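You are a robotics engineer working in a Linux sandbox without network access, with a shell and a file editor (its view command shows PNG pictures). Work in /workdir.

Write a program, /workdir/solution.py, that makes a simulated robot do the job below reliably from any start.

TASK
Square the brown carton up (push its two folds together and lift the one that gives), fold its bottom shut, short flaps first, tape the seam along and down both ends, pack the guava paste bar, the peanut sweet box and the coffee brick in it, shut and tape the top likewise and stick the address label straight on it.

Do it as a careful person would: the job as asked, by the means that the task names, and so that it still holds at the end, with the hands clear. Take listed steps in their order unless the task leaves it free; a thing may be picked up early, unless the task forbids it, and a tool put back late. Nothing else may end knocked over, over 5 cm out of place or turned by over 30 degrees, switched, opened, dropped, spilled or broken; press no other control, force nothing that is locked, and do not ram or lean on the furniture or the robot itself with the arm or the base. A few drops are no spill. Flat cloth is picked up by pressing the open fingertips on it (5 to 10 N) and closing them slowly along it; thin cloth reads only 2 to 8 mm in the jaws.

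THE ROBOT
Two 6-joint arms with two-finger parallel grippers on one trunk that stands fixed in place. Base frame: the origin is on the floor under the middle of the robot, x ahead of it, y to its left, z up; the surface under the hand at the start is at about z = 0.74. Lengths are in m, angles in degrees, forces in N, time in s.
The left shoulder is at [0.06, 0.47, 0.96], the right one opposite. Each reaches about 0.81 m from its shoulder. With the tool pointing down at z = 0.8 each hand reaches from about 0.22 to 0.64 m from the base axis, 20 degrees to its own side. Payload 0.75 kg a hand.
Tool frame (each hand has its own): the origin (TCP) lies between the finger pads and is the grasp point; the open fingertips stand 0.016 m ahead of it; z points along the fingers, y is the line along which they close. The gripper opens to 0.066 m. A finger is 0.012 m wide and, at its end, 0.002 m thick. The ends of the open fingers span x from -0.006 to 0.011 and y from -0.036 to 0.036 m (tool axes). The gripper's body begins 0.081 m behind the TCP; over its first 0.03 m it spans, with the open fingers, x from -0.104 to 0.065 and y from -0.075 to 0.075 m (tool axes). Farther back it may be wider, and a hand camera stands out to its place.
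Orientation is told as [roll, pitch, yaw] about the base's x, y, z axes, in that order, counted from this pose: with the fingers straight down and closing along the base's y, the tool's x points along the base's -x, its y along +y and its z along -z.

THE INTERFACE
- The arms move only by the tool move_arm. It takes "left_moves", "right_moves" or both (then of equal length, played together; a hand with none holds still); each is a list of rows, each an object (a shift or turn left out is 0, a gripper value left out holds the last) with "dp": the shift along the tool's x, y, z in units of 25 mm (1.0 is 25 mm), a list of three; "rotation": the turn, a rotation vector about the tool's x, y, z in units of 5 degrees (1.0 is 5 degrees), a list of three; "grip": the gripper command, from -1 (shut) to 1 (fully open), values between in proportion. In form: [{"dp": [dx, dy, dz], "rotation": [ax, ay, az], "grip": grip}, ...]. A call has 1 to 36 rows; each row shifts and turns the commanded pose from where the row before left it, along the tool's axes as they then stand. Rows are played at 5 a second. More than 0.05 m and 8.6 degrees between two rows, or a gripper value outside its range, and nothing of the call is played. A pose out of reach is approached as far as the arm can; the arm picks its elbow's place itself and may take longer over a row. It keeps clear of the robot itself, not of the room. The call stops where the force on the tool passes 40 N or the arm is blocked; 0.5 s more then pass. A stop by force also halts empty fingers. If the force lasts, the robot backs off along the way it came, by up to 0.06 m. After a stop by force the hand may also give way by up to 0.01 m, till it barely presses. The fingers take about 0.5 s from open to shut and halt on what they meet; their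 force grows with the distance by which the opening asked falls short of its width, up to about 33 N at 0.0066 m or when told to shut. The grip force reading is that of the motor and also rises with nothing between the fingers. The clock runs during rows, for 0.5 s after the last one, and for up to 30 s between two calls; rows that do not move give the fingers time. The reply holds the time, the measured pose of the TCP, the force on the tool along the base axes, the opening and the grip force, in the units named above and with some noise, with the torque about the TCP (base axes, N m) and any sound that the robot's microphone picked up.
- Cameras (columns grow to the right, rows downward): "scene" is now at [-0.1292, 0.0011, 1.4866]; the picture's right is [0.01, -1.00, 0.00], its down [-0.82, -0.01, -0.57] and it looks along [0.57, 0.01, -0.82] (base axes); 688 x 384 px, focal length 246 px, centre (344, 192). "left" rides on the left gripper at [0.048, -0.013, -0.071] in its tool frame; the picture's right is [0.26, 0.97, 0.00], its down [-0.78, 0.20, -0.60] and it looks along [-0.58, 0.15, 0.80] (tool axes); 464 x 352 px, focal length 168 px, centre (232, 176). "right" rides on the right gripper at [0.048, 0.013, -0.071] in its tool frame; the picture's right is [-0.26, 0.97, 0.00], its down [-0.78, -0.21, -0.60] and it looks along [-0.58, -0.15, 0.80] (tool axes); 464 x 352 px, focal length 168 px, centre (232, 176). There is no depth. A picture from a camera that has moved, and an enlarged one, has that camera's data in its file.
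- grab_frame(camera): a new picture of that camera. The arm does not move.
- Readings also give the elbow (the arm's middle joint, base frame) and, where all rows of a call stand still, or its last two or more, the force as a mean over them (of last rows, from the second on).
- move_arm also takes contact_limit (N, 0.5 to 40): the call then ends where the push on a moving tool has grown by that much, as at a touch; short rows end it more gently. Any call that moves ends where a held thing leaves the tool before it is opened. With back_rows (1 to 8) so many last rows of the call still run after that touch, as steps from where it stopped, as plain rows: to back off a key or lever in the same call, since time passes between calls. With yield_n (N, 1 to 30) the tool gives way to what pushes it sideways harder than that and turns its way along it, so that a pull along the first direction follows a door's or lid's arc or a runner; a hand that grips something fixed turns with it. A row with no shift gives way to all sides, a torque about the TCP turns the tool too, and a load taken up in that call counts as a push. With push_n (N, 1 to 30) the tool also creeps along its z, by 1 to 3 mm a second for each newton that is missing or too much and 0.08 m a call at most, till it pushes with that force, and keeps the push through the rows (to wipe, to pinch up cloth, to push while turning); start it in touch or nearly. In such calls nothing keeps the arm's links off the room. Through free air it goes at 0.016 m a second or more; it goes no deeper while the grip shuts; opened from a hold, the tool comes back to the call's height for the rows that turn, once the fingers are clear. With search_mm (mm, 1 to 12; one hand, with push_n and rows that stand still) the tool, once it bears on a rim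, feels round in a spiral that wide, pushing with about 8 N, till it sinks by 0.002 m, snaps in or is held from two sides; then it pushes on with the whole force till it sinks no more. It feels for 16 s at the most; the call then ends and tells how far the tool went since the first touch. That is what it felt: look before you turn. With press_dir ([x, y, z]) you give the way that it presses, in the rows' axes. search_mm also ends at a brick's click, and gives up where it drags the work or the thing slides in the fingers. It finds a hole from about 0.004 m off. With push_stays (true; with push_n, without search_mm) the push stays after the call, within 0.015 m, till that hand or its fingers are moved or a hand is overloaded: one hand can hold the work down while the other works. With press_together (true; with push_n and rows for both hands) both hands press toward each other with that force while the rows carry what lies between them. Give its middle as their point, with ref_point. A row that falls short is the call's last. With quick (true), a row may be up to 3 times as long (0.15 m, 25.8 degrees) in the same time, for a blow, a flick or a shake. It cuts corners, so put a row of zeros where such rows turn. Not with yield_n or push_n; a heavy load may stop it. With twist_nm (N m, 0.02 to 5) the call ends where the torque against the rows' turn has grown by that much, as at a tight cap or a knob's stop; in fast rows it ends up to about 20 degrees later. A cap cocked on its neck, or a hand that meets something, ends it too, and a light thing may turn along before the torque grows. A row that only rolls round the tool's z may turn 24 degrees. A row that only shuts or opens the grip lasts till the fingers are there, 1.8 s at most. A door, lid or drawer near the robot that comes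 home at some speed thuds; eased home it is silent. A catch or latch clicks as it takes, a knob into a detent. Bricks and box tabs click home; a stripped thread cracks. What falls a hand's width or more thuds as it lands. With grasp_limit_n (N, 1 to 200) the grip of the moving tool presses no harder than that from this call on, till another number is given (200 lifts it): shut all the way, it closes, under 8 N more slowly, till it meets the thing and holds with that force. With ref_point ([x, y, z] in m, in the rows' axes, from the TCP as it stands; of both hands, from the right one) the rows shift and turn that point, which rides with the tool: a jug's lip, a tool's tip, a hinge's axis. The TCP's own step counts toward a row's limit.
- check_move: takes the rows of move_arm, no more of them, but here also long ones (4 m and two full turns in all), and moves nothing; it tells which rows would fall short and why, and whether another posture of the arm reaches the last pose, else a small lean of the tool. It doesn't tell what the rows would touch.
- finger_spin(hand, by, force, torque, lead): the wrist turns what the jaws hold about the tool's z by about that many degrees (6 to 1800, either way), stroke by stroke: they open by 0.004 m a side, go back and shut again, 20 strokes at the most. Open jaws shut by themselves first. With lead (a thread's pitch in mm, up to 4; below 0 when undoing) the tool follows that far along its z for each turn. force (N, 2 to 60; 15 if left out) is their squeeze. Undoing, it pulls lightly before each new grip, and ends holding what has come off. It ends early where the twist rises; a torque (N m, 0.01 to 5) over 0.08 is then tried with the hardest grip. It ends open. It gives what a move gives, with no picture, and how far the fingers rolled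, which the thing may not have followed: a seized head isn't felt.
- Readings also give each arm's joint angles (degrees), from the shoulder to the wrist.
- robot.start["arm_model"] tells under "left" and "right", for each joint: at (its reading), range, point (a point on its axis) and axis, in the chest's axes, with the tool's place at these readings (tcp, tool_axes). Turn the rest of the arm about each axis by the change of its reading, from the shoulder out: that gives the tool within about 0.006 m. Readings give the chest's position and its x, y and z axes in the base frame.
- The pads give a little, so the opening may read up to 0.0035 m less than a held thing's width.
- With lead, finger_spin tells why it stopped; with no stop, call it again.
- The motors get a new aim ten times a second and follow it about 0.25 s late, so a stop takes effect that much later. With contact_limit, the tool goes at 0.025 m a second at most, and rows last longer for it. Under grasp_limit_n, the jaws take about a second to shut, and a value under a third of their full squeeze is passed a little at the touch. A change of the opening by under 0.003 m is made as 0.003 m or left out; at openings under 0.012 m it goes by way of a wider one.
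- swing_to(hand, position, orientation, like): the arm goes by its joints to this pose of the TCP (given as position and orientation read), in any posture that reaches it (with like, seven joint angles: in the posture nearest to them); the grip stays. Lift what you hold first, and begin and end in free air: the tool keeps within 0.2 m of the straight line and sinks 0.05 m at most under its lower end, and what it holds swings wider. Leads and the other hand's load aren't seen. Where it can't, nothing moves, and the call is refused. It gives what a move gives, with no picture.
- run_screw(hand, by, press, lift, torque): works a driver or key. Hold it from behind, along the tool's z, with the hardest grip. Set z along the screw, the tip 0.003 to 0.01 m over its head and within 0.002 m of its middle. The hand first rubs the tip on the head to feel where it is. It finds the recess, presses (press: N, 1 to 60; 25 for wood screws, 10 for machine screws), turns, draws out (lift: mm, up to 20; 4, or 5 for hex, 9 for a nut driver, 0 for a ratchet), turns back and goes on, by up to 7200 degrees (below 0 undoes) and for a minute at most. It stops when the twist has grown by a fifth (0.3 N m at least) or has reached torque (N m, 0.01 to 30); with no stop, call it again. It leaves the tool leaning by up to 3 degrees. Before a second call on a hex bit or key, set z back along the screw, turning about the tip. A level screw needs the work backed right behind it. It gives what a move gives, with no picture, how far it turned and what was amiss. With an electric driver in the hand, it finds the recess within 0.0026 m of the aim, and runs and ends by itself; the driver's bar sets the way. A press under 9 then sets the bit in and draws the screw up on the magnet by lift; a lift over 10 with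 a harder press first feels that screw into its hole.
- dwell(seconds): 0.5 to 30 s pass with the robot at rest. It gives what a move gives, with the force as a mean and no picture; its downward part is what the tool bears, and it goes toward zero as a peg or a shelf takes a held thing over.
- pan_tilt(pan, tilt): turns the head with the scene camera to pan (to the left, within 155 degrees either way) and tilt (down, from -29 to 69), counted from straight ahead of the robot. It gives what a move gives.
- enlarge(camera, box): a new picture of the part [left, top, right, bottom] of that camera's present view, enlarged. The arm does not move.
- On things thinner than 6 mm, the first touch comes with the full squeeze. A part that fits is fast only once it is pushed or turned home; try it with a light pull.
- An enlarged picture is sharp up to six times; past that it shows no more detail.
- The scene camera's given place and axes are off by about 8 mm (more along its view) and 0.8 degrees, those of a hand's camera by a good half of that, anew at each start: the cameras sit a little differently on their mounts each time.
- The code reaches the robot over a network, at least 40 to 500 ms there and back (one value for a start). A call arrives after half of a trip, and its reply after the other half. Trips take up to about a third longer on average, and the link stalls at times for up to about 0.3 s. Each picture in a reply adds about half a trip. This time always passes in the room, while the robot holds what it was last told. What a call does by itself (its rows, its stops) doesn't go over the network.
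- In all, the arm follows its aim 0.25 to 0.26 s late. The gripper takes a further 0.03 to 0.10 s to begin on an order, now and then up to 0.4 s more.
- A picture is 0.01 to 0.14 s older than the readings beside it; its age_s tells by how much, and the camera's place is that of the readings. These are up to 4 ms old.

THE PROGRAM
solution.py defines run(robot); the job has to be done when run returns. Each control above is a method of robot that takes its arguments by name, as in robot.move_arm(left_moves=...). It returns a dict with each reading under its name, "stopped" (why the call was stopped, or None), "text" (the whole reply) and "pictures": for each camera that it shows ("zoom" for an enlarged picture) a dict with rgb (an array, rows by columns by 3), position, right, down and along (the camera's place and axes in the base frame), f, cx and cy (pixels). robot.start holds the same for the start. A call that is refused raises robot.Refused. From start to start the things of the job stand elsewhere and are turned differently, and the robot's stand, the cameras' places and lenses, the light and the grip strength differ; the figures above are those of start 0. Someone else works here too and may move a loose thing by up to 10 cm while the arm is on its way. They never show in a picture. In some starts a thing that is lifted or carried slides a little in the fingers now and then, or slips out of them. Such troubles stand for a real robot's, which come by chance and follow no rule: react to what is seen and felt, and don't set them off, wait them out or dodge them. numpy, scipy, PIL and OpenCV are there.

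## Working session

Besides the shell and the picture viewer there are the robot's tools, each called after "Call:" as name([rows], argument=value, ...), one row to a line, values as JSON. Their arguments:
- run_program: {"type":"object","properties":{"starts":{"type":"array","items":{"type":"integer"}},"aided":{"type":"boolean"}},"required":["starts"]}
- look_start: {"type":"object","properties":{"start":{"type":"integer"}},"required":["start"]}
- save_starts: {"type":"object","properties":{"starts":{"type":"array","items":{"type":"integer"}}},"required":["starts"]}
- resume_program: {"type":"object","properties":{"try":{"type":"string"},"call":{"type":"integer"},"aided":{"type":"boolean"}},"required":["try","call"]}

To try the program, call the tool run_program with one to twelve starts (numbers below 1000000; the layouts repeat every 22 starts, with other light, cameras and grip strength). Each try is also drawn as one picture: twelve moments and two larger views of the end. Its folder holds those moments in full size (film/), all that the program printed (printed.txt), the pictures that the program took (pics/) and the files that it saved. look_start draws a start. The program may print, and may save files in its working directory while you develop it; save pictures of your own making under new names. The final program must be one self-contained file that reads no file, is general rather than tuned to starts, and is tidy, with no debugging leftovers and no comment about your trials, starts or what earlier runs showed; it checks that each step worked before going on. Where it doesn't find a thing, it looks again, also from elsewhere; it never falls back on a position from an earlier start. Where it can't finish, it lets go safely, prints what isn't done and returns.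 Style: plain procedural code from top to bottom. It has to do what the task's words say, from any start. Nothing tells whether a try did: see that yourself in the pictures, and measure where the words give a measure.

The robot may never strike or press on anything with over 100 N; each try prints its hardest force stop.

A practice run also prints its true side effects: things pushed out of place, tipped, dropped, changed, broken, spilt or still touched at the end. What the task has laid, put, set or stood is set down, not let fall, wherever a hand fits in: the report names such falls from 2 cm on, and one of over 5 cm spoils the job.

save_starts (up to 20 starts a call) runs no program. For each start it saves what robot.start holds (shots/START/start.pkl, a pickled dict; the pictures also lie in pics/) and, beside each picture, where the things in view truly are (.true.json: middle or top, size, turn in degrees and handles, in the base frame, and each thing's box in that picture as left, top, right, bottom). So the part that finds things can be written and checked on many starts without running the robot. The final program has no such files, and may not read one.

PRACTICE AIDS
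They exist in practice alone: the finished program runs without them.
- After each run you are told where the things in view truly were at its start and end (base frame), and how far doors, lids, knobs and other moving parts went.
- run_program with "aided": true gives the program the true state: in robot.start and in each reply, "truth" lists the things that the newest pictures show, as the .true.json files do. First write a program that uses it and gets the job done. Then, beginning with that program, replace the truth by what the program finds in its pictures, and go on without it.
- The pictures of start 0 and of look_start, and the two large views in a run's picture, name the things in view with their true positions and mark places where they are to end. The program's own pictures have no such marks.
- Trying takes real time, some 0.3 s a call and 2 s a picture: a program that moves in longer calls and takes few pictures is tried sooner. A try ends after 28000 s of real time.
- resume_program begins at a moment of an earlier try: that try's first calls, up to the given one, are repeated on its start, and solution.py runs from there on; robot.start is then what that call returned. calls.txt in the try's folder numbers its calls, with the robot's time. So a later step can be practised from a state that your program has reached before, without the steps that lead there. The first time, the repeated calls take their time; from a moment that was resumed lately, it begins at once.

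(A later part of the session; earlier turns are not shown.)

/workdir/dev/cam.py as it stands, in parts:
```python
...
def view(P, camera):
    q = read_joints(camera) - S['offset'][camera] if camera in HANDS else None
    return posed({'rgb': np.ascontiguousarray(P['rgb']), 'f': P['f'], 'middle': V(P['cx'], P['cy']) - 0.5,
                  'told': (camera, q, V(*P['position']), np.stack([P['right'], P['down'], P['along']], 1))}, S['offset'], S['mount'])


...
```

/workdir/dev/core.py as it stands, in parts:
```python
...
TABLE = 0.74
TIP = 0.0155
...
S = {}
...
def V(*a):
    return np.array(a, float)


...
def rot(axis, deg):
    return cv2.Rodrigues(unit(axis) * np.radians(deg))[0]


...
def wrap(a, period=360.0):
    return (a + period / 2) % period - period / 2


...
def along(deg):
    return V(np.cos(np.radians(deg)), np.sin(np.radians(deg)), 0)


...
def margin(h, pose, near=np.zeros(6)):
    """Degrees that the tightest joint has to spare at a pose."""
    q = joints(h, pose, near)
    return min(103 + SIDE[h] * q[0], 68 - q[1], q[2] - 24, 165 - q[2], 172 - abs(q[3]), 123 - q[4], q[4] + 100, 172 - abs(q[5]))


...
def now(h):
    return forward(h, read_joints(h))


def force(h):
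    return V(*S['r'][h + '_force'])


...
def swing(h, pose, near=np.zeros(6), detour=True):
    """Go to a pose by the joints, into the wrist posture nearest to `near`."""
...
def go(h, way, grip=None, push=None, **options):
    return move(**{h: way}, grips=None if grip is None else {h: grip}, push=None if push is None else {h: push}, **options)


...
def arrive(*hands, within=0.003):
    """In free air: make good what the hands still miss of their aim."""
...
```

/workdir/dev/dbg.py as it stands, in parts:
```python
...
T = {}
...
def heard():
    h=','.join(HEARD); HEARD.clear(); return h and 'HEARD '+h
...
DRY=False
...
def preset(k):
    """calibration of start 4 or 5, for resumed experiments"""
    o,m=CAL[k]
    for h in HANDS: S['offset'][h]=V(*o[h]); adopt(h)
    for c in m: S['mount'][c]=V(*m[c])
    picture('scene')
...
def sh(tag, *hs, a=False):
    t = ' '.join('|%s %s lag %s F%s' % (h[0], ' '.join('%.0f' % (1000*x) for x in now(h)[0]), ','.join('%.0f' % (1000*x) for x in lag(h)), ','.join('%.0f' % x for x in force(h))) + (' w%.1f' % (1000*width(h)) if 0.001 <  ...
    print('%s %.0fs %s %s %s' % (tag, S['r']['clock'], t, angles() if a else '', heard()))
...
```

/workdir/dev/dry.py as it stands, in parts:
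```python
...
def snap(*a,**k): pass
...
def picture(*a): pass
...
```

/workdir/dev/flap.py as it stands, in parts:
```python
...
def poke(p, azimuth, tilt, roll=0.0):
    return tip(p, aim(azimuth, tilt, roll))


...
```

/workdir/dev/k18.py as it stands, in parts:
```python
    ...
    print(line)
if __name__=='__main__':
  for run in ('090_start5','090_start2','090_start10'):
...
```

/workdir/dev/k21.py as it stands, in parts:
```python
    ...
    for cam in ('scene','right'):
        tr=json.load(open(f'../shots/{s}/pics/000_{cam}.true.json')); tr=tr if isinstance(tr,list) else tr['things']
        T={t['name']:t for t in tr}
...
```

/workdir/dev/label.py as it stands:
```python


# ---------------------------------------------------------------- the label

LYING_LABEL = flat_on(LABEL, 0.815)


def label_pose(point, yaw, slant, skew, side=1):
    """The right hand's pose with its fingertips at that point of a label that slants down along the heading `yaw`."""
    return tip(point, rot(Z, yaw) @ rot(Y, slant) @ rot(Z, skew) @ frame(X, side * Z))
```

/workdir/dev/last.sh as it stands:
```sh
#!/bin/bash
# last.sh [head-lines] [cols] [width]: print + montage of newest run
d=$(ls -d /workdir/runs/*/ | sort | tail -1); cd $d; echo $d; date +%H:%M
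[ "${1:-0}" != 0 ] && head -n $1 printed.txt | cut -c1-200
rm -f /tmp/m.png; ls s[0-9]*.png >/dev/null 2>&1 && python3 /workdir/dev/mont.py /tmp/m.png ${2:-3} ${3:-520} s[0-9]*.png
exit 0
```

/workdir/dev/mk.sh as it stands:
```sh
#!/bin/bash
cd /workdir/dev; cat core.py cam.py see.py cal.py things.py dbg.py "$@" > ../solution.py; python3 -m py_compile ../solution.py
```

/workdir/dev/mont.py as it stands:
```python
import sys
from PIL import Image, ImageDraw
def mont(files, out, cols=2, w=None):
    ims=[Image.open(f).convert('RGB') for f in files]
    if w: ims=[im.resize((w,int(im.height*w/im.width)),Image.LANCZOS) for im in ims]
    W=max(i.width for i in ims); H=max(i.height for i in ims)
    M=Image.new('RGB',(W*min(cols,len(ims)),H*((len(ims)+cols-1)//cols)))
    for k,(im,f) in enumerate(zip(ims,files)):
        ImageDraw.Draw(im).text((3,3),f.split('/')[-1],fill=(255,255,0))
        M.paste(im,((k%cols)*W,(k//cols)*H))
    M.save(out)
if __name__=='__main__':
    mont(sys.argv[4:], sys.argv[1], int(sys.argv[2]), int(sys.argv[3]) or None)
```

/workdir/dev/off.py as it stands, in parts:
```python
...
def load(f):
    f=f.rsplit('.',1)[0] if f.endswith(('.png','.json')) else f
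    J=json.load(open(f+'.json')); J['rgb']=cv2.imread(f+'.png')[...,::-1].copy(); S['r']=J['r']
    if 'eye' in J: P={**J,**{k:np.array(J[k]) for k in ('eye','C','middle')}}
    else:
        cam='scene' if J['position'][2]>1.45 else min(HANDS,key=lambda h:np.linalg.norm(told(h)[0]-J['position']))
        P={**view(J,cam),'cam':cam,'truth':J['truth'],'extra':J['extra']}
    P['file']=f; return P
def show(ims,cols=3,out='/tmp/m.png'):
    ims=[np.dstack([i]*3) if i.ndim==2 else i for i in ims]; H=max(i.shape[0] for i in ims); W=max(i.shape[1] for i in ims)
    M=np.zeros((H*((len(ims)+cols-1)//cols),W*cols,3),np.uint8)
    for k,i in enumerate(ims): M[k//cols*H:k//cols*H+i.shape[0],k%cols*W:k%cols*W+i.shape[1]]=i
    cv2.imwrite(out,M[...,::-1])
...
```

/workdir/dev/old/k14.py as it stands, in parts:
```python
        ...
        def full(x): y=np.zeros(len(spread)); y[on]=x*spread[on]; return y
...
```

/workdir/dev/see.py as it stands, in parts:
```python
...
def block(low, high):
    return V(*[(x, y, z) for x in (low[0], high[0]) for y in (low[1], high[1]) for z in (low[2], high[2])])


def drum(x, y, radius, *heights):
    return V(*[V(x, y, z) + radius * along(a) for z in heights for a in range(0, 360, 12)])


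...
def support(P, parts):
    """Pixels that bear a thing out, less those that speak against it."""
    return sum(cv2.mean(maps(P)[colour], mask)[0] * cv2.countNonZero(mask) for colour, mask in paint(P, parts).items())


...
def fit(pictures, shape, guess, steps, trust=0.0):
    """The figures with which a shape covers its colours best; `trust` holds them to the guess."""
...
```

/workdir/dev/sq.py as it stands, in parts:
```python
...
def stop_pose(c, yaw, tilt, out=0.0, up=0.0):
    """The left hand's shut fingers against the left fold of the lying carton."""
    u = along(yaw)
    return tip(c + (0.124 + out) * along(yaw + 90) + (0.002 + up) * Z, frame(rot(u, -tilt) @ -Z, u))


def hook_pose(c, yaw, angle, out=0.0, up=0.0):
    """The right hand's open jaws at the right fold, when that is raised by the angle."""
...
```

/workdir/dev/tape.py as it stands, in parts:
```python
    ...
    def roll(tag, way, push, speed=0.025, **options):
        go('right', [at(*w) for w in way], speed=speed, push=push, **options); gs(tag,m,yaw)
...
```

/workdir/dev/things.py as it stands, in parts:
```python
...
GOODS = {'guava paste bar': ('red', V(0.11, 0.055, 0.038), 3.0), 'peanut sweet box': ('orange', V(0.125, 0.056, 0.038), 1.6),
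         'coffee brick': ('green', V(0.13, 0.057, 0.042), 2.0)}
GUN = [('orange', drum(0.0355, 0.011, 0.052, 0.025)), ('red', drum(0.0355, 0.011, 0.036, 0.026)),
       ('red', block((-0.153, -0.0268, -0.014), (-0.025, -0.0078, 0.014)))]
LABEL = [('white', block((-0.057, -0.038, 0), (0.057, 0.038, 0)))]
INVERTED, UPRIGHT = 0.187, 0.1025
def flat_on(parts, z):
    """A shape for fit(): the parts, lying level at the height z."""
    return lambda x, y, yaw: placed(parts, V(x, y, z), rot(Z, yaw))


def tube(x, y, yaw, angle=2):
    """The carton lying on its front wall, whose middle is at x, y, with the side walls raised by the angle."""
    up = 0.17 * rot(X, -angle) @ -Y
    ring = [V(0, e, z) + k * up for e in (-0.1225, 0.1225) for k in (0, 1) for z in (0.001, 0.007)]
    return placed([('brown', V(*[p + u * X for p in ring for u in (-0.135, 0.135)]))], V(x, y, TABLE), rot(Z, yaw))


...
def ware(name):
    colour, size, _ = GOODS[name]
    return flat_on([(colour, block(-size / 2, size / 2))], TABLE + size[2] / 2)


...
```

Call:
resume_program(try="092_start5", call=527, aided=true)

```text
start 5: the program ran to its end; ended at 875 s after 39 calls; force stops 0; side effects: yd guava broken; picture: runs/097_start5/film.png
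truly, at the start (base frame, m): brown carton middle [0.386, 0.149, 0.742], turned -90.0 degrees; guava paste bar middle [0.328, 0.419, 0.759], turned 126.0 degrees; brown carton inside top [0.342, 0.149, 0.828], turned -90.0 degrees; peanut sweet box middle [0.555, 0.333, 0.759], turned -58.0 degrees; coffee brick middle [0.679, 0.294, 0.761], turned -110.0 degrees; address label middle [0.41, -0.486, 0.815], turned -89.0 degrees; brown carton left wall middle [0.386, 0.184, 0.749], turned to 2.0 degrees (shut 90.0, open 0.0); brown carton left top flap middle [0.476, 0.185, 0.749], turned to 0.0 degrees (shut 90.0, open 0.0); brown carton left bottom flap middle [0.296, 0.184, 0.749], turned to 0.0 degrees (shut 90.0, open 0.0); brown carton back bottom flap middle [0.293, -0.021, 0.752], turned to 0.0 degrees (shut 90.0, open 0.0); brown carton front top flap middle [0.48, 0.149, 0.742], turned to 0.0 degrees (shut 90.0, open 0.0); brown carton back wall middle [0.387, -0.021, 0.752], turned to 178.0 degrees (shut 90.0, open 0.0); brown carton front bottom flap middle [0.293, 0.148, 0.742], turned to 0.0 degrees (shut 90.0, open 0.0); brown carton back top flap middle [0.481, -0.02, 0.752], turned to 0.0 degrees (shut 90.0, open 0.0)
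truly, at the end (base frame, m): brown carton middle [0.45, 0.039, 0.792], turned -25.0 degrees; address label middle [0.401, -0.081, 0.845], turned -114.0 degrees; brown carton back top flap middle [0.394, -0.079, 0.843], turned to 90.1 degrees (shut 90.0, open 0.0); brown carton left top flap middle [0.342, -0.006, 0.839], turned to 90.0 degrees (shut 90.0, open 0.0); brown carton back wall middle [0.376, -0.118, 0.792], turned to 90.0 degrees (shut 90.0, open 0.0); brown carton left wall middle [0.303, 0.012, 0.792], turned to 90.0 degrees (shut 90.0, open 0.0); brown carton front top flap middle [0.432, 0.0, 0.843], turned to 90.2 degrees (shut 90.0, open 0.0); brown carton right top flap middle [0.484, -0.073, 0.839], turned to 90.0 degrees (shut 90.0, open 0.0); brown carton right wall middle [0.523, -0.092, 0.792], turned to 90.0 degrees (shut 90.0, open 0.0); red tape gun middle [0.508, -0.307, 0.769], turned -3.0 degrees; label feeder middle [0.436, -0.485, 0.777], turned -89.0 degrees
truly, parts that move: brown carton left wall turns from 90 (shut) to 0 (open) degrees: 2 at the start, 2 to 90 on the way, 90 at the end; brown carton left top flap turns from 90 (shut) to 0 (open) degrees: 0 at the start, 0 to 90 on the way, 90 at the end; brown carton left bottom flap turns from 90 (shut) to 0 (open) degrees: 0 at the start, 0 to 0 on the way, 0 at the end; brown carton back bottom flap turns from 90 (shut) to 0 (open) degrees: 0 at the start, 0 to 0 on the way, 0 at the end; brown carton front top flap turns from 90 (shut) to 0 (open) degrees: 0 at the start, 0 to 90.3 on the way, 90.2 at the end; brown carton back wall turns from 90 (shut) to 0 (open) degrees: 178 at the start, 90 to 178 on the way, 90 at the end; brown carton front bottom flap turns from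 90 (shut) to 0 (open) degrees: 0 at the start, 0 to 0 on the way, 0 at the end; brown carton back top flap turns from 90 (shut) to 0 (open) degrees: 0 at the start, 0 to 90.1 on the way, 90.1 at the end
   confirm scene [ 0.418 -0.039 66.538] 0.76 0.96
   confirm scene [ 0.417 -0.483  1.959] 0.98 1.0
shut 846s |r 359 -506 827 lag 5,-3,-3 F1,-0,6  
     [0.41, -0.486, 0.821] 1.0 0 [0.815, 0.826] True
free 852s |r 377 -506 985 lag 8,-3,4 F5,-4,-4  
     [0.418, -0.487, 0.952] 1.0 39 [0.919, 0.985] True
over 859s |r 357 -87 936 lag 0,0,2 F-1,-3,-1  
     [0.406, -0.09, 0.905] -25.0 39 [0.871, 0.938] True
a48 861s |r 374 -92 927 lag -0,-1,-3 F-2,-4,2  
     [0.42, -0.094, 0.892] -24.0 43 [0.855, 0.928] True
a42 862s |r 368 -88 922 lag -1,-2,-6 F1,-0,3  
     [0.413, -0.09, 0.887] -24.0 44 [0.85, 0.924] True
a36 864s |r 361 -85 914 lag -0,-3,-6 F0,1,3  
     [0.408, -0.087, 0.88] -24.0 42 [0.845, 0.916] True
a28 865s |r 356 -82 901 lag -2,-3,-5 F0,0,3  
     [0.407, -0.086, 0.874] -24.0 32 [0.845, 0.903] True
a20 867s |r 350 -80 888 lag -2,-3,-5 F-1,-4,4  
     [0.404, -0.085, 0.867] -25.0 24 [0.845, 0.89] True
a12 868s |r 348 -75 877 lag -3,-6,-8 F-1,-4,3  
     [0.404, -0.081, 0.862] -24.0 18 [0.845, 0.879] True
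a6 869s |r 346 -75 866 lag -3,-5,-8 F-2,-3,4  
     [0.403, -0.081, 0.857] -24.0 11 [0.845, 0.869] True
open 870s |r 348 -76 867 lag -4,-4,-8 F-2,-5,6 w19.5  
     [0.402, -0.081, 0.853] -24.0 4 [0.845, 0.86] True
back 872s |r 329 -86 870 lag -3,-4,-7 F3,5,-6 w20.1  
     [0.401, -0.081, 0.845] -24.0 0 [0.845, 0.845] True
off 875s |r 295 -104 880 lag -2,-4,-7 F2,4,-6 w20.1  
     [0.401, -0.081, 0.845] -24.0 0 [0.845, 0.845] True
```

```bash
cd /workdir/dev && ./last.sh 0 4 470
```

```text
/workdir/runs/097_start5/
06:48
```

View /tmp/m.png

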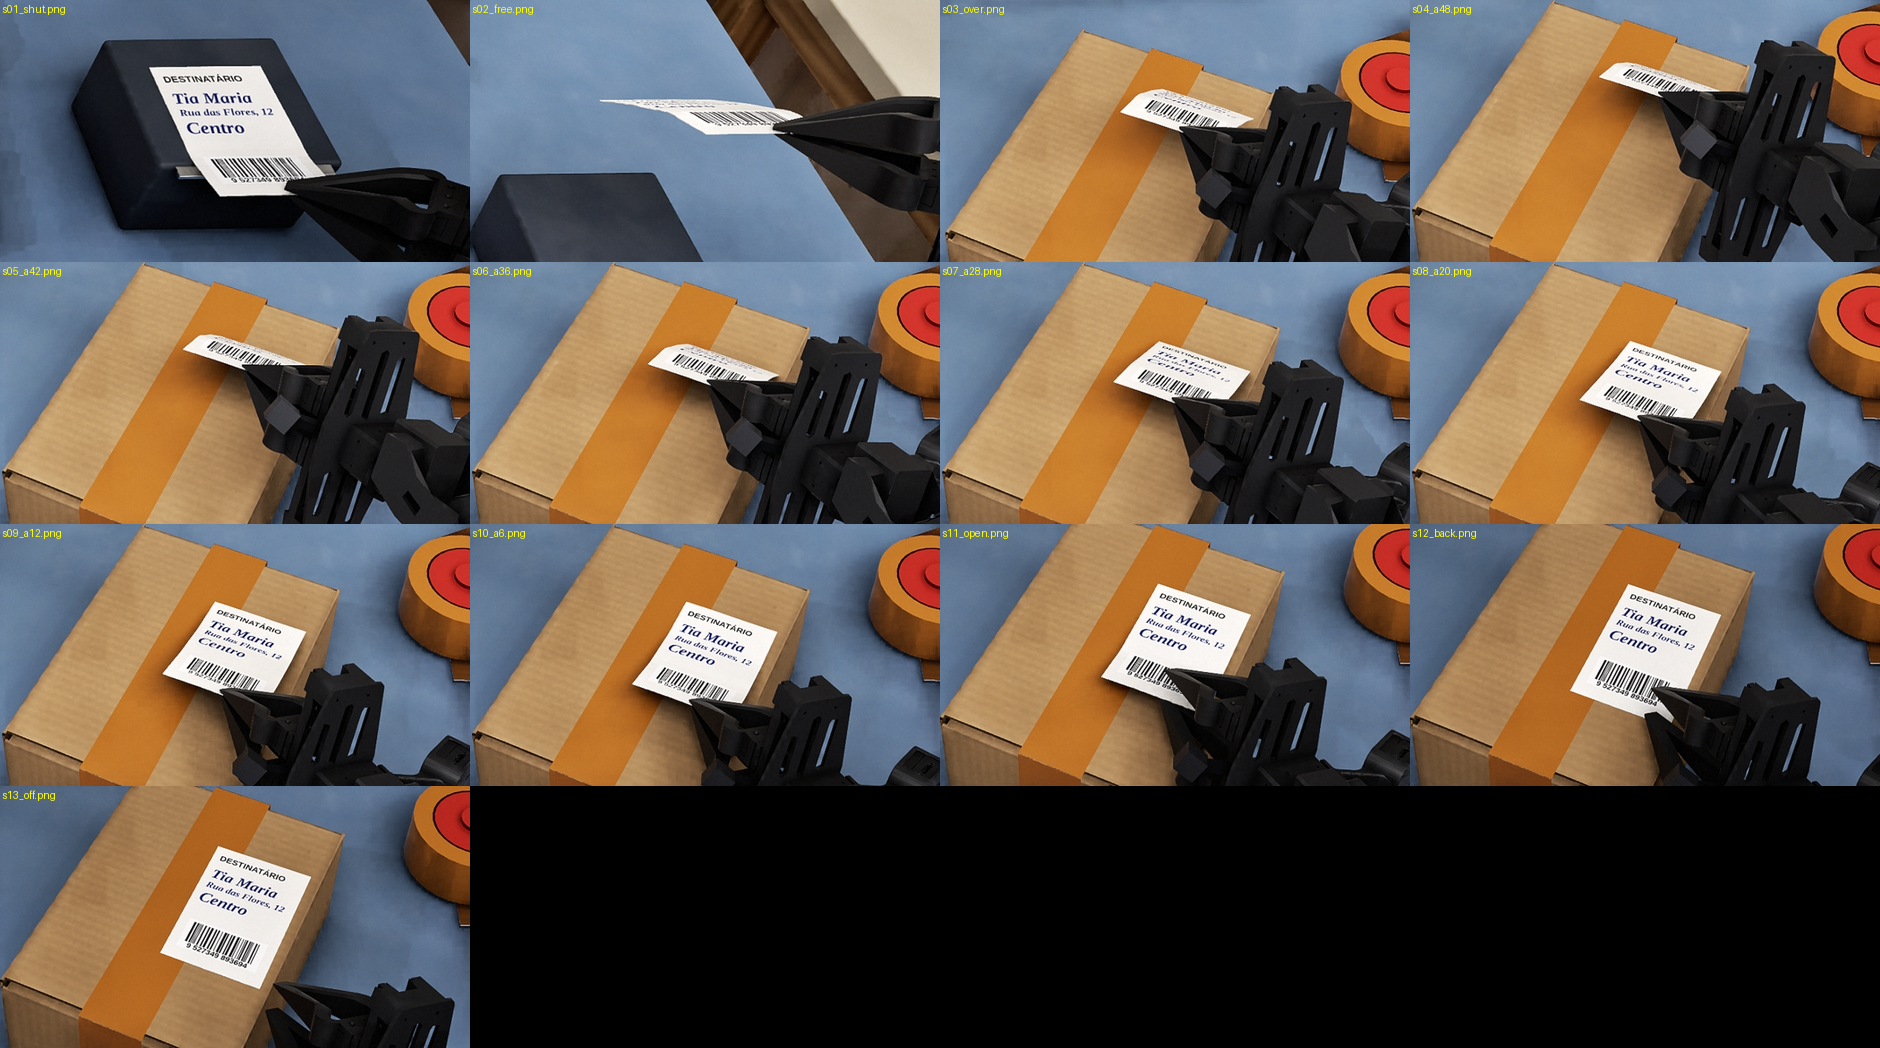

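View /workdir/runs/097_start5/film.png

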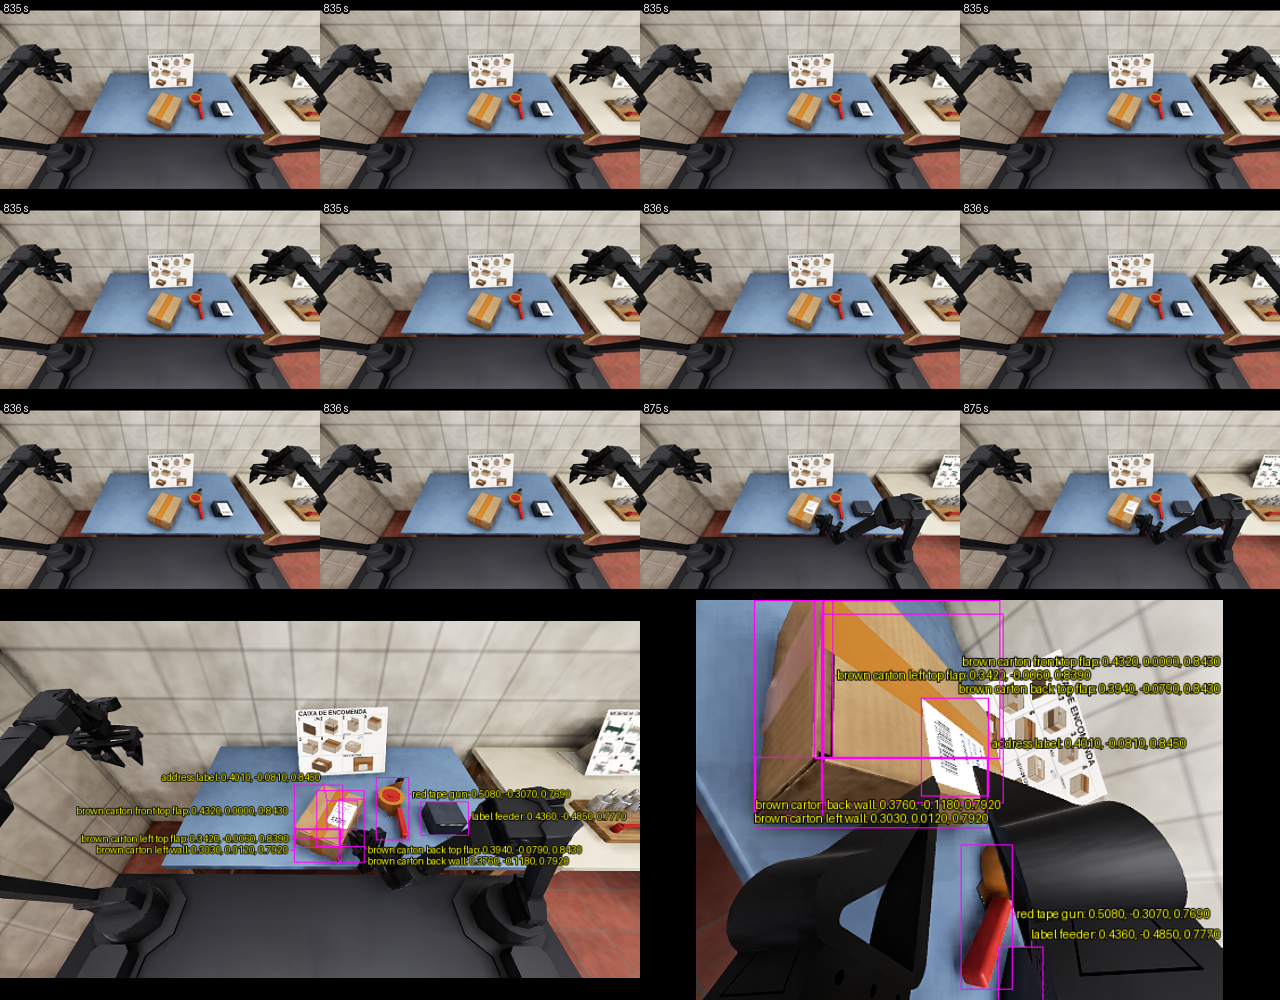

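```bash
cd /workdir/dev
tail -16 ../runs/097_start5/calls.txt; cat > e46.py <<'EOF'
def lab(tag,p,span=0.35):
    if DRY: return
    snap(tag,p,span); sh(tag,'right'); t=T['address label']; print('    ',t['centre'],t['yaw']+90,t['tilt'],t['foot_top_z'],t['at']==S['r']['clock'])
def main(robot):
    preset(5)
    m,by=V(0.418,-0.039,TABLE),66.5; skew=50
    yaw=by-90; c=m-0.044*along(by)+(UPRIGHT+0.002)*Z
    def at(e,z,slant): return label_pose(c+(e-0.057)*along(yaw)-0.012*along(yaw+90)+z*Z,yaw,slant,skew)
    def arc(a,s,r=0.1): go('right',at(0.114-r*np.cos(np.radians(a)),r*np.sin(np.radians(a)),s),speed=0.03,hold=1)
    arc(25,26); arc(45,30); lab('lift0',c+0.02*Z)
    arc(36,28); arc(20,24); arc(5,22)
    def dab(e,z): return poke(c+e*along(yaw)+0.015*along(yaw+90)+z*Z,-55,50)
    swing('left',dab(0.045,0.08)); go('left',dab(0.045,0.02),grip=-1); arrive('left')
    for e,f in ((0.047,4),(0.02,8)):
        go('left',dab(e,0.015),speed=0.05)
        go('left',dab(e,0),speed=0.03,push=-f*Z,hold=2); sh('dab','left'); lab('dab',c)
        go('left',dab(e+0.02,0.06),push=0*Z)
        arc(20,24,0.095); arc(36,28,0.09); lab('lift',c+0.02*Z);  arc(45,30,0.09); lab('lift',c+0.02*Z)
        arc(36,28); arc(20,24); arc(5,22)
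EOF
./mk.sh flap.py label.py e46.py
```

```text
551 863.6 s move_arm
552 863.7 s enlarge
553 865.1 s move_arm
554 865.1 s enlarge
555 866.6 s move_arm
556 866.7 s enlarge
557 868.1 s move_arm
558 868.2 s enlarge
559 869.4 s move_arm
560 869.5 s enlarge
561 870.5 s move_arm
562 870.5 s enlarge
563 872.2 s move_arm
564 872.2 s enlarge
565 874.9 s move_arm
566 874.9 s enlarge
```

Call:
resume_program(try="097_start5", call=560, aided=true)

```text
start 5: the program ran to its end; ended at 911 s after 33 calls; force stops 0; side effects: yd guava broken; yd label is still touched; yd carton back top is still touched; picture: runs/098_start5/film.png
truly, at the start (base frame, m): brown carton middle [0.386, 0.149, 0.742], turned -90.0 degrees; guava paste bar middle [0.328, 0.419, 0.759], turned 126.0 degrees; brown carton inside top [0.342, 0.149, 0.828], turned -90.0 degrees; peanut sweet box middle [0.555, 0.333, 0.759], turned -58.0 degrees; coffee brick middle [0.679, 0.294, 0.761], turned -110.0 degrees; address label middle [0.41, -0.486, 0.815], turned -89.0 degrees; brown carton left wall middle [0.386, 0.184, 0.749], turned to 2.0 degrees (shut 90.0, open 0.0); brown carton left top flap middle [0.476, 0.185, 0.749], turned to 0.0 degrees (shut 90.0, open 0.0); brown carton left bottom flap middle [0.296, 0.184, 0.749], turned to 0.0 degrees (shut 90.0, open 0.0); brown carton back bottom flap middle [0.293, -0.021, 0.752], turned to 0.0 degrees (shut 90.0, open 0.0); brown carton front top flap middle [0.48, 0.149, 0.742], turned to 0.0 degrees (shut 90.0, open 0.0); brown carton back wall middle [0.387, -0.021, 0.752], turned to 178.0 degrees (shut 90.0, open 0.0); brown carton front bottom flap middle [0.293, 0.148, 0.742], turned to 0.0 degrees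 (shut 90.0, open 0.0); brown carton back top flap middle [0.481, -0.02, 0.752], turned to 0.0 degrees (shut 90.0, open 0.0)
truly, at the end (base frame, m): brown carton middle [0.447, 0.035, 0.792], turned -26.0 degrees; address label middle [0.403, -0.086, 0.852], turned -115.0 degrees; brown carton back top flap middle [0.39, -0.083, 0.843], turned to 90.0 degrees (shut 90.0, open 0.0); brown carton left top flap middle [0.338, -0.01, 0.839], turned to 89.9 degrees (shut 90.0, open 0.0); brown carton back wall middle [0.372, -0.122, 0.792], turned to 90.0 degrees (shut 90.0, open 0.0); brown carton right top flap middle [0.48, -0.077, 0.839], turned to 89.9 degrees (shut 90.0, open 0.0); brown carton front top flap middle [0.428, -0.004, 0.843], turned to 90.1 degrees (shut 90.0, open 0.0); brown carton left wall middle [0.299, 0.009, 0.792], turned to 90.0 degrees (shut 90.0, open 0.0); brown carton right wall middle [0.519, -0.096, 0.792], turned to 90.0 degrees (shut 90.0, open 0.0); red tape gun middle [0.508, -0.307, 0.769], turned -3.0 degrees; leaflet middle [0.828, -0.103, 0.873], turned -85.0 degrees; label feeder middle [0.436, -0.485, 0.777], turned -89.0 degrees
truly, parts that move: brown carton left wall turns from 90 (shut) to 0 (open) degrees: 2 at the start, 2 to 90 on the way, 90 at the end; brown carton left top flap turns from 90 (shut) to 0 (open) degrees: 0 at the start, 0 to 90 on the way, 89.9 at the end; brown carton left bottom flap turns from 90 (shut) to 0 (open) degrees: 0 at the start, 0 to 0 on the way, 0 at the end; brown carton back bottom flap turns from 90 (shut) to 0 (open) degrees: 0 at the start, 0 to 0 on the way, 0 at the end; brown carton front top flap turns from 90 (shut) to 0 (open) degrees: 0 at the start, 0 to 90.3 on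 the way, 90.1 at the end; brown carton back wall turns from 90 (shut) to 0 (open) degrees: 178 at the start, 90 to 178 on the way, 90 at the end; brown carton front bottom flap turns from 90 (shut) to 0 (open) degrees: 0 at the start, 0 to 0 on the way, 0 at the end; brown carton back top flap turns from 90 (shut) to 0 (open) degrees: 0 at the start, 0 to 90.1 on the way, 90 at the end
lift0 873s |r 370 -90 915 lag 1,-3,6 F-1,1,-6  
     [0.417, -0.092, 0.88] -24.0 42 [0.845, 0.916] True
dab 884s |l 443 -78 863 lag -0,4,-9 F-0,-2,7  
dab 884s |r 345 -77 858 lag -2,-3,-1 F-4,-9,11  
     [0.402, -0.084, 0.853] -24.0 1 [0.845, 0.86] True
lift 889s |r 366 -91 894 lag 3,-0,8 F-0,2,-5  
     [0.419, -0.096, 0.87] -24.0 27 [0.845, 0.896] True
lift 890s |r 376 -92 910 lag 1,-3,3 F-1,0,-5  
     [0.425, -0.096, 0.878] -24.0 38 [0.845, 0.911] True
dab 899s |l 418 -67 863 lag -0,3,-8 F0,-0,10  
dab 899s |r 345 -78 858 lag -2,-3,-1 F-2,-8,11  
     [0.403, -0.084, 0.852] -24.0 1 [0.845, 0.86] True
lift 904s |r 366 -90 896 lag 2,-1,6 F1,4,-6  
     [0.419, -0.096, 0.871] -24.0 29 [0.845, 0.898] True
lift 906s |r 375 -92 908 lag 1,-3,5 F-1,0,-6  
     [0.425, -0.096, 0.877] -24.0 37 [0.845, 0.91] True
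```

```bash
cd /workdir/dev && ./last.sh 0 4 400
```

```text
/workdir/runs/098_start5/
06:52
```

View /tmp/m.png

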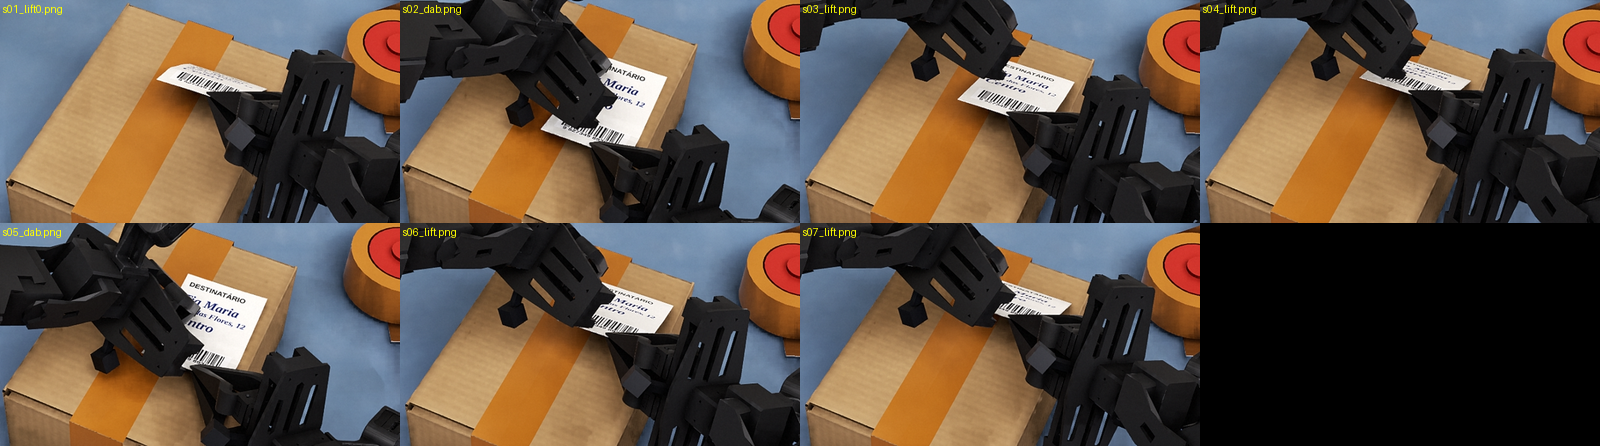

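```bash
cd /workdir/dev && cat > e46.py <<'EOF'
def lab(tag,p,span=0.2):
    if DRY: return
    picture('left'); snap(tag,p,span,'left'); t=T['address label']; print(tag,(1000*now('right')[0]).round(),force('right'),t['centre'],t['tilt'],t['foot_top_z'],t['at']==S['r']['clock'],heard())
def main(robot):
    preset(5)
    m,by=V(0.418,-0.039,TABLE),66.5; skew=50
    yaw=by-90; c=m-0.044*along(by)+(UPRIGHT+0.002)*Z
    def at(e,z,slant): return label_pose(c+(e-0.057)*along(yaw)-0.012*along(yaw+90)+z*Z,yaw,slant,skew)
    def arc(a,s,r=0.1): go('right',at(0.114-r*np.cos(np.radians(a)),r*np.sin(np.radians(a)),s),speed=0.03,hold=1)
    def dab(e,z): return poke(c+e*along(yaw)+0.015*along(yaw+90)+z*Z,-55,50)
    def side(): swing('left',poke(c+0.15*along(by)+0.02*Z,by+180,70))
    def lift():
        for a,s in ((15,24),(30,27),(45,30)): arc(a,s,0.097); lab('arc',c+0.02*Z)
        for z in (0.09,0.11): go('right',at(0.05,z,30),speed=0.03,hold=1); lab('up',c+0.02*Z)
    swing('left',dab(0.045,0.15)); go('left',dab(0.045,0.15),grip=1); side()
    lift()
    arc(45,30); arc(36,28); arc(20,24); arc(7,22)
    swing('left',dab(0.045,0.08)); go('left',dab(0.045,0.02),grip=-1); arrive('left')
    for e in (0.045,0.025,0.005):
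        go('left',dab(e,0.015),speed=0.05)
        go('left',dab(e,0),speed=0.03,push=-8*Z,hold=3); sh('dab','left')
        go('left',dab(e,0.02),push=0*Z)
    go('left',dab(e,0.08),grip=1); side(); lift()
EOF
./mk.sh flap.py label.py e46.py
```

```text
(no output)
```

Call:
resume_program(try="097_start5", call=560, aided=true)

```text
start 5: the program ran to its end; ended at 894 s after 24 calls; force stops 1, the hardest at 40 N; side effects: yd guava broken; yd label is still touched; yd carton back top is still touched; picture: runs/099_start5/film.png
truly, at the start (base frame, m): brown carton middle [0.386, 0.149, 0.742], turned -90.0 degrees; guava paste bar middle [0.328, 0.419, 0.759], turned 126.0 degrees; brown carton inside top [0.342, 0.149, 0.828], turned -90.0 degrees; peanut sweet box middle [0.555, 0.333, 0.759], turned -58.0 degrees; coffee brick middle [0.679, 0.294, 0.761], turned -110.0 degrees; address label middle [0.41, -0.486, 0.815], turned -89.0 degrees; brown carton left wall middle [0.386, 0.184, 0.749], turned to 2.0 degrees (shut 90.0, open 0.0); brown carton left top flap middle [0.476, 0.185, 0.749], turned to 0.0 degrees (shut 90.0, open 0.0); brown carton left bottom flap middle [0.296, 0.184, 0.749], turned to 0.0 degrees (shut 90.0, open 0.0); brown carton back bottom flap middle [0.293, -0.021, 0.752], turned to 0.0 degrees (shut 90.0, open 0.0); brown carton front top flap middle [0.48, 0.149, 0.742], turned to 0.0 degrees (shut 90.0, open 0.0); brown carton back wall middle [0.387, -0.021, 0.752], turned to 178.0 degrees (shut 90.0, open 0.0); brown carton front bottom flap middle [0.293, 0.148, 0.742], turned to 0.0 degrees (shut 90.0, open 0.0); brown carton back top flap middle [0.481, -0.02, 0.752], turned to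 0.0 degrees (shut 90.0, open 0.0)
truly, at the end (base frame, m): brown carton middle [0.485, -0.046, 0.792], turned -51.0 degrees; address label middle [0.403, -0.091, 0.855], turned -121.0 degrees; brown carton left top flap middle [0.368, -0.039, 0.839], turned to 89.9 degrees (shut 90.0, open 0.0); brown carton back top flap middle [0.383, -0.127, 0.843], turned to 90.1 degrees (shut 90.0, open 0.0); brown carton front top flap middle [0.451, -0.073, 0.843], turned to 90.2 degrees (shut 90.0, open 0.0); brown carton back wall middle [0.349, -0.154, 0.792], turned to 90.0 degrees (shut 90.0, open 0.0); brown carton left wall middle [0.34, -0.005, 0.792], turned to 90.0 degrees (shut 90.0, open 0.0); red tape gun middle [0.508, -0.307, 0.769], turned -3.0 degrees; leaflet middle [0.828, -0.103, 0.873], turned -85.0 degrees; label feeder middle [0.436, -0.485, 0.777], turned -89.0 degrees
truly, parts that move: brown carton left wall turns from 90 (shut) to 0 (open) degrees: 2 at the start, 2 to 90 on the way, 90 at the end; brown carton left top flap turns from 90 (shut) to 0 (open) degrees: 0 at the start, 0 to 90 on the way, 89.9 at the end; brown carton left bottom flap turns from 90 (shut) to 0 (open) degrees: 0 at the start, 0 to 0 on the way, 0 at the end; brown carton back bottom flap turns from 90 (shut) to 0 (open) degrees: 0 at the start, 0 to 0 on the way, 0 at the end; brown carton front top flap turns from 90 (shut) to 0 (open) degrees: 0 at the start, 0 to 90.3 on the way, 90.2 at the end; brown carton back wall turns from 90 (shut) to 0 (open) degrees: 178 at the start, 90 to 178 on the way, 90 at the end; brown carton front bottom flap turns from 90 (shut) to 0 (open) degrees: 0 at the start, 0 to 0 on the way, 0 at the end; brown carton back top flap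 turns from 90 (shut) to 0 (open) degrees: 0 at the start, 0 to 90.1 on the way, 90.1 at the end
arc [346. -80. 869.] [ 1.8  4.7 -6.8] [0.402, -0.086, 0.858] 13 [0.845, 0.871] True 
arc [356. -86. 892.] [ 3.4  6.2 -8.2] [0.407, -0.09, 0.869] 49 [0.845, 0.893] True 
arc [371. -89. 915.] [ 0.1  1.8 -6.1] [0.417, -0.092, 0.881] 42 [0.845, 0.917] True 
up [375. -92. 934.] [-0.5  0.7 -7. ] [0.422, -0.094, 0.899] 43 [0.862, 0.936] True 
up [376. -93. 954.] [-0.4  0.9 -5.6] [0.422, -0.095, 0.919] 43 [0.882, 0.955] True 
ABORT Trouble('the left arm met something') [('main', 852), ('swing', 291)]
```

```bash
cd /workdir/dev && ./last.sh 0 5 340
```

```text
/workdir/runs/099_start5/
06:55
```

View /tmp/m.png

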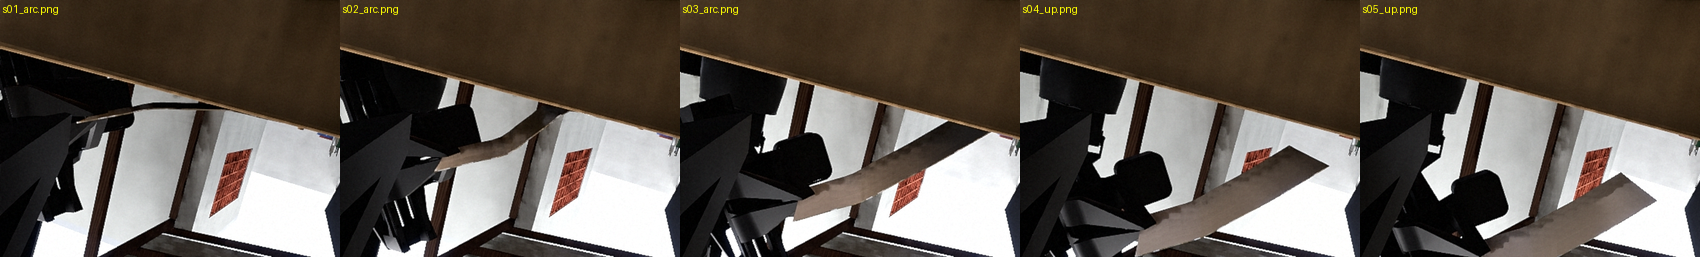

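```bash
cd /workdir/dev
cat > k22.py <<'EOF'
exec(open('off.py').read()); exec(open('sq.py').read())
def truth(s):
    T={}
    for cam in ('left','right','scene'):
        tr=json.load(open(f'../shots/{s}/pics/000_{cam}.true.json')); tr=tr if isinstance(tr,list) else tr['things']
        T.update({t['name'].replace('brown carton ',''):t for t in tr})
    return T
def finger(pose,w):
    p,R=pose; pts=[]
    for d in np.linspace(0,0.075,16):
        hx=0.006+d*np.tan(np.radians(13))
        for s in (1,-1):
            for x in (-hx,0,hx):
                for y in (w/2,w/2+0.002+min(d*np.tan(np.radians(27)),0.027)): pts.append(p+R@V(x,s*y,TIP-d))
    return np.array(pts)
if __name__=='__main__':
  for s in range(22):
    if not os.path.exists(f'../shots/{s}'): continue
    T=truth(s); y=wrap(T['inside']['yaw']+90); c=V(*T['inside']['top'][:2],TABLE)+0.045*along(y)
    out='%2d c %s yaw %3.0f'%(s,(1000*c[:2]).round(),y)
    if 'red tape gun' in T:
        g=T['red tape gun']; G=rot(Z,g['yaw']); roll=V(*g['centre'])+G@V(0.0355,0.011,0)
        out+=' roll(u,v from fold) %s clear'%((roll-c+0.29*along(y+90))@rot(Z,y)*1000)[:2].round()
        for du in (-0.035,0,0.035):
            for o in (0.012,):
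                P=finger(hook_pose(c+du*along(y),y,2,o),0.066); P=P[P[:,2]<0.799]
                out+=' %4.0f'%(1000*(np.linalg.norm((P-roll)[:,:2],axis=1).min()-0.052))
    out+=' left'
    for du in (-0.035,0,0.035):
        best=1
        for tilt,o in ((15,0.014),(27,0)):
          P=finger(stop_pose(c+du*along(y),y,tilt,o),0); P=P[P[:,2]<0.783]
          for k in GOODS:
            if k in T:
                d=np.abs((P-V(*T[k]['centre']))@rot(Z,T[k]['yaw']))[:,:2]-GOODS[k][1][:2]/2; best=min(best,np.linalg.norm(np.maximum(d,0),axis=1).min())
        out+=' %4.0f'%(1000*best)
    out+=' margins %d %d'%(margin('left',stop_pose(c,y,15)),margin('right',hook_pose(c,y,2)))
    l=T.get('leaflet'); out+=' leaf %s'%(l and (l['centre'][:2],l['yaw']),)
    print(out)
EOF
python3 k22.py
```

```text
 0 c [450. 110.] yaw   0 roll(u,v from fold) [ 34. -84.] clear   13    7  -13 left   24    8    1 margins 32 31 leaf None
 1 c [500.  60.] yaw   0 left   82   89   54 margins 22 29 leaf None
 2 c [358. 129.] yaw   7 roll(u,v from fold) [ 66. -99.] clear   38   27   16 left   61   53   22 margins 37 35 leaf ([0.74, -0.115], -94.0)
 3 c [436. 109.] yaw  -6 roll(u,v from fold) [196. -91.] clear  126   95   67 left   65   71   66 margins 31 36 leaf None
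 4 c [434. 142.] yaw  -4 roll(u,v from fold) [  78. -111.] clear   54   42   33 left    0    0    0 margins 34 32 leaf None
 5 c [387. 149.] yaw   0 left   45   48   68 margins 40 34 leaf None
 6 c [462. 108.] yaw   8 roll(u,v from fold) [  8. -85.] clear   14   -8  -21 left   50   55   35 margins 33 25 leaf None
 7 c [451.  95.] yaw   7 roll(u,v from fold) [ 39. -61.] clear   -6   -8  -30 left   93   72   62 margins 33 28 leaf ([0.742, 0.103], -82.0)
 8 c [476. 156.] yaw  -4 roll(u,v from fold) [  91. -110.] clear   58   45   38 left   33   16    1 margins 29 27 leaf None
 9 c [488.  82.] yaw   1 roll(u,v from fold) [ 46. -52.] clear  -13  -19  -29 left   41   50   70 margins 26 28 leaf None
10 c [367. 119.] yaw  26 roll(u,v from fold) [-119.  -73.] clear   -5   28   62 left   66   55   20 margins 32 21 leaf None
11 c [438.  95.] yaw  -9 roll(u,v from fold) [ 80. -66.] clear   16    0   -6 left    2    1   11 margins 29 29 leaf ([0.723, 0.114], -89.0)
12 c [463. 124.] yaw -25 left    6    6   31 margins 20 -7 leaf ([0.72, 0.053], -96.0)
13 c [450. 110.] yaw   0 roll(u,v from fold) [ 34. -84.] clear   13    7  -13 left   34   35   52 margins 32 31 leaf None
14 c [471.  82.] yaw  -7 roll(u,v from fold) [199. -34.] clear  112   77   43 left  103   76   55 margins 25 35 leaf None
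15 c [450. 110.] yaw   0 roll(u,v from fold) [ 34. -84.] clear   13    7  -13 left    0    0    0 margins 32 31 leaf None
16 c [440. 136.] yaw  14 roll(u,v from fold) [  19. -103.] clear   31   13    0 left   46   15    2 margins 39 21 leaf None
17 c [443.  33.] yaw  13 roll(u,v from fold) [ 53. -54.] clear   -9  -18  -23 left   92   89   89 margins 32 28 leaf None
18 c [424.  57.] yaw  -2 roll(u,v from fold) [107. -55.] clear   30    3  -12 left   35   38   41 margins 31 39 leaf None
19 c [484.  77.] yaw   0 roll(u,v from fold) [ 62. -86.] clear   25   14    4 left   29   38   67 margins 26 30 leaf None
```

Call:
save_starts(starts=[20,21])

```text
shots/20: start.pkl, pics/000_scene.true.json, pics/000_right.true.json, pics/000_left.true.json
shots/21: start.pkl, pics/000_scene.true.json, pics/000_right.true.json, pics/000_left.true.json
```

```bash
cd /workdir/dev && cat > lay.py <<'EOF'
# layouts from saved truth
def layout(s):
    T={}
    for f in glob.glob(f'../shots/{s}/pics/*.true.json')+sorted(glob.glob(f'../runs/*_start{s}/pics/00[0-9]_*.true.json'))[:6]:
        tr=json.load(open(f)); tr=tr if isinstance(tr,list) else tr['things']
        for t in tr: T.setdefault(t['name'].replace('brown carton ',''),t)
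    try: extra=json.load(open('layouts.json'))[str(s)]
    except Exception: extra={}
    for k,v in extra.items(): T.setdefault(k,v)
    y=wrap(T['inside']['yaw']+90); T['c']=V(*T['inside']['top'][:2],TABLE)+0.045*along(y),y
    return T
EOF
cat > k23.py <<'EOF'
exec(open('off.py').read()); exec(open('lay.py').read())
ex={'5':{'red tape gun':dict(centre=[0.495,-0.309,0.769],yaw=-5),'leaflet':dict(centre=[0.828,-0.103,0.873],yaw=-85)}}
L=json.load(open('../runs/088_start1/log.json')) 
for s in (1,2,3,4,5,10):
    for f in sorted(glob.glob(f'../runs/09[01]_start{s}/s*.json')+glob.glob(f'../runs/089_start{s}/s0*.json')+glob.glob(f'../runs/088_start{s}/s01*.json')):
        for k,v in json.load(open(f))['truth'].items():
            if k in ('leaflet','label feeder') or k=='red tape gun' and v['tilt']<2: ex.setdefault(str(s),{}).setdefault(k,v)
json.dump(ex,open('layouts.json','w'))
ims=[]
for s in range(22):
    T=layout(s); im=np.full((250,480,3),255,np.uint8)
    def px(p): return (np.stack([240-p[...,1]*370,250-(p[...,0]-0.2)*370],-1)*16).astype(np.int32)
    def poly(pts,col): cv2.fillConvexPoly(im,cv2.convexHull(px(pts)),col,cv2.LINE_AA,4)
    cv2.line(im,(0,250-18),(480,250-18),(0,0,255))
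    poly(tube(*T['c'][0][:2],T['c'][1])[0][1],(200,160,110))
    for k,col in zip(GOODS,((200,0,0),(255,150,0),(0,130,0))):
        if k in T: poly(ware(k)(*T[k]['centre'][:2],T[k]['yaw'])[0][1],col)
    if 'red tape gun' in T:
        g=T['red tape gun']
        for c,p in flat_on(GUN+[('k',drum(0.1415,-0.0505,0.012,0))],0.769)(*g['centre'][:2],g['yaw']): poly(p,{'orange':(255,140,0),'red':(255,0,0),'k':(0,0,0)}[c])
    if 'address label' in T:
        g=T['address label']; poly(V(*g['centre'])+block((-0.033,-0.06,0),(0.085,0.06,0))@rot(Z,g['yaw']+90).T,(60,60,60)); poly(flat_on(LABEL,0)(*g['centre'][:2],g['yaw']+90)[0][1],(200,200,200))
    if 'leaflet' in T:
        g=T['leaflet']; poly(V(*g['centre'])+block((-0.21,-0.0965,0),(0.21,0.0965,0))@rot(Z,g['yaw']).T,(150,150,255))
    cv2.polylines(im,[cv2.convexHull(px(V(0.41,-0.045,0)+block((-0.0885,-0.1235,0),(0.0885,0.1235,0))@rot(Z,61).T))],True,(0,0,0),1,cv2.LINE_AA,4)
    cv2.putText(im,str(s),(5,20),0,0.7,(0,0,0),2); cv2.rectangle(im,(0,0),(479,249),(0,0,0)); ims.append(im)
show(ims,4)
EOF
python3 k23.py
```

```text
Traceback (most recent call last):
  File "/workdir/dev/k23.py", line 3, in <module>
    L=json.load(open('../runs/088_start1/log.json'))
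                ~~~~^^^^^^^^^^^^^^^^^^^^^^^^^^^^^^^
FileNotFoundError: [Errno 2] No such file or directory: '../runs/088_start1/log.json'
```

View /tmp/m.png

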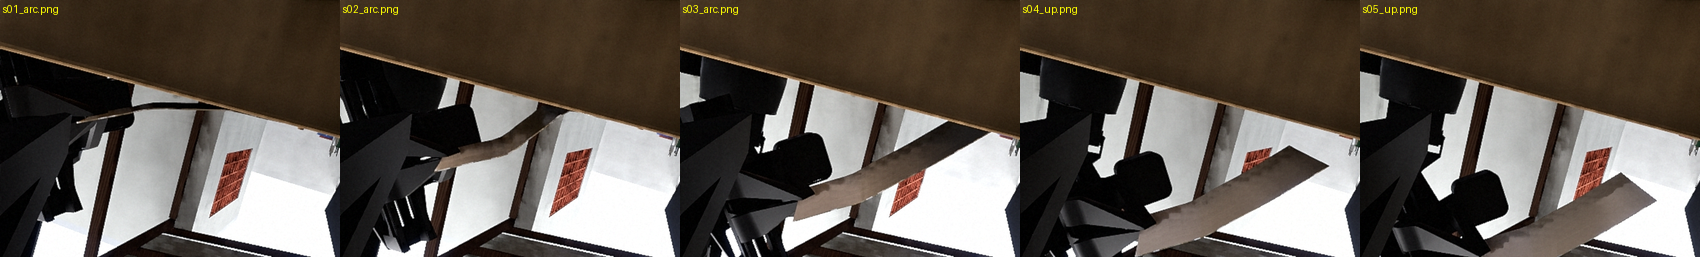

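```bash
cd /workdir/dev && python3 - <<'EOF'
s=open('k23.py').read()
s=s.replace("L=json.load(open('../runs/088_start1/log.json')) \n","")
s=s.replace("json.dump(ex,open","""SHEET=[('white',V(*[(u,e,z) for u,z in ((-0.0965,0),(0.056,0.265)) for e in (-0.21,0.21)]))]
for s in range(22):
    P=view(pickle.load(open(f'../shots/{s}/start.pkl','rb'))['pictures']['scene'],'scene'); sh_=flat_on(SHEET,TABLE)
    x=max((fit([P],sh_,V(gx,gy,0),V(.02,.02,5)) for gx in (0.73,0.82) for gy in (-0.1,0.1)),key=lambda x:support(P,sh_(*x)))
    ex.setdefault(str(s),{}).setdefault('leaflet',dict(centre=[x[0],x[1],0.873],yaw=x[2]-90))
json.dump(ex,open""")
open('k23.py','w').write(s)
EOF
python3 k23.py
```

```text
(no output)
```

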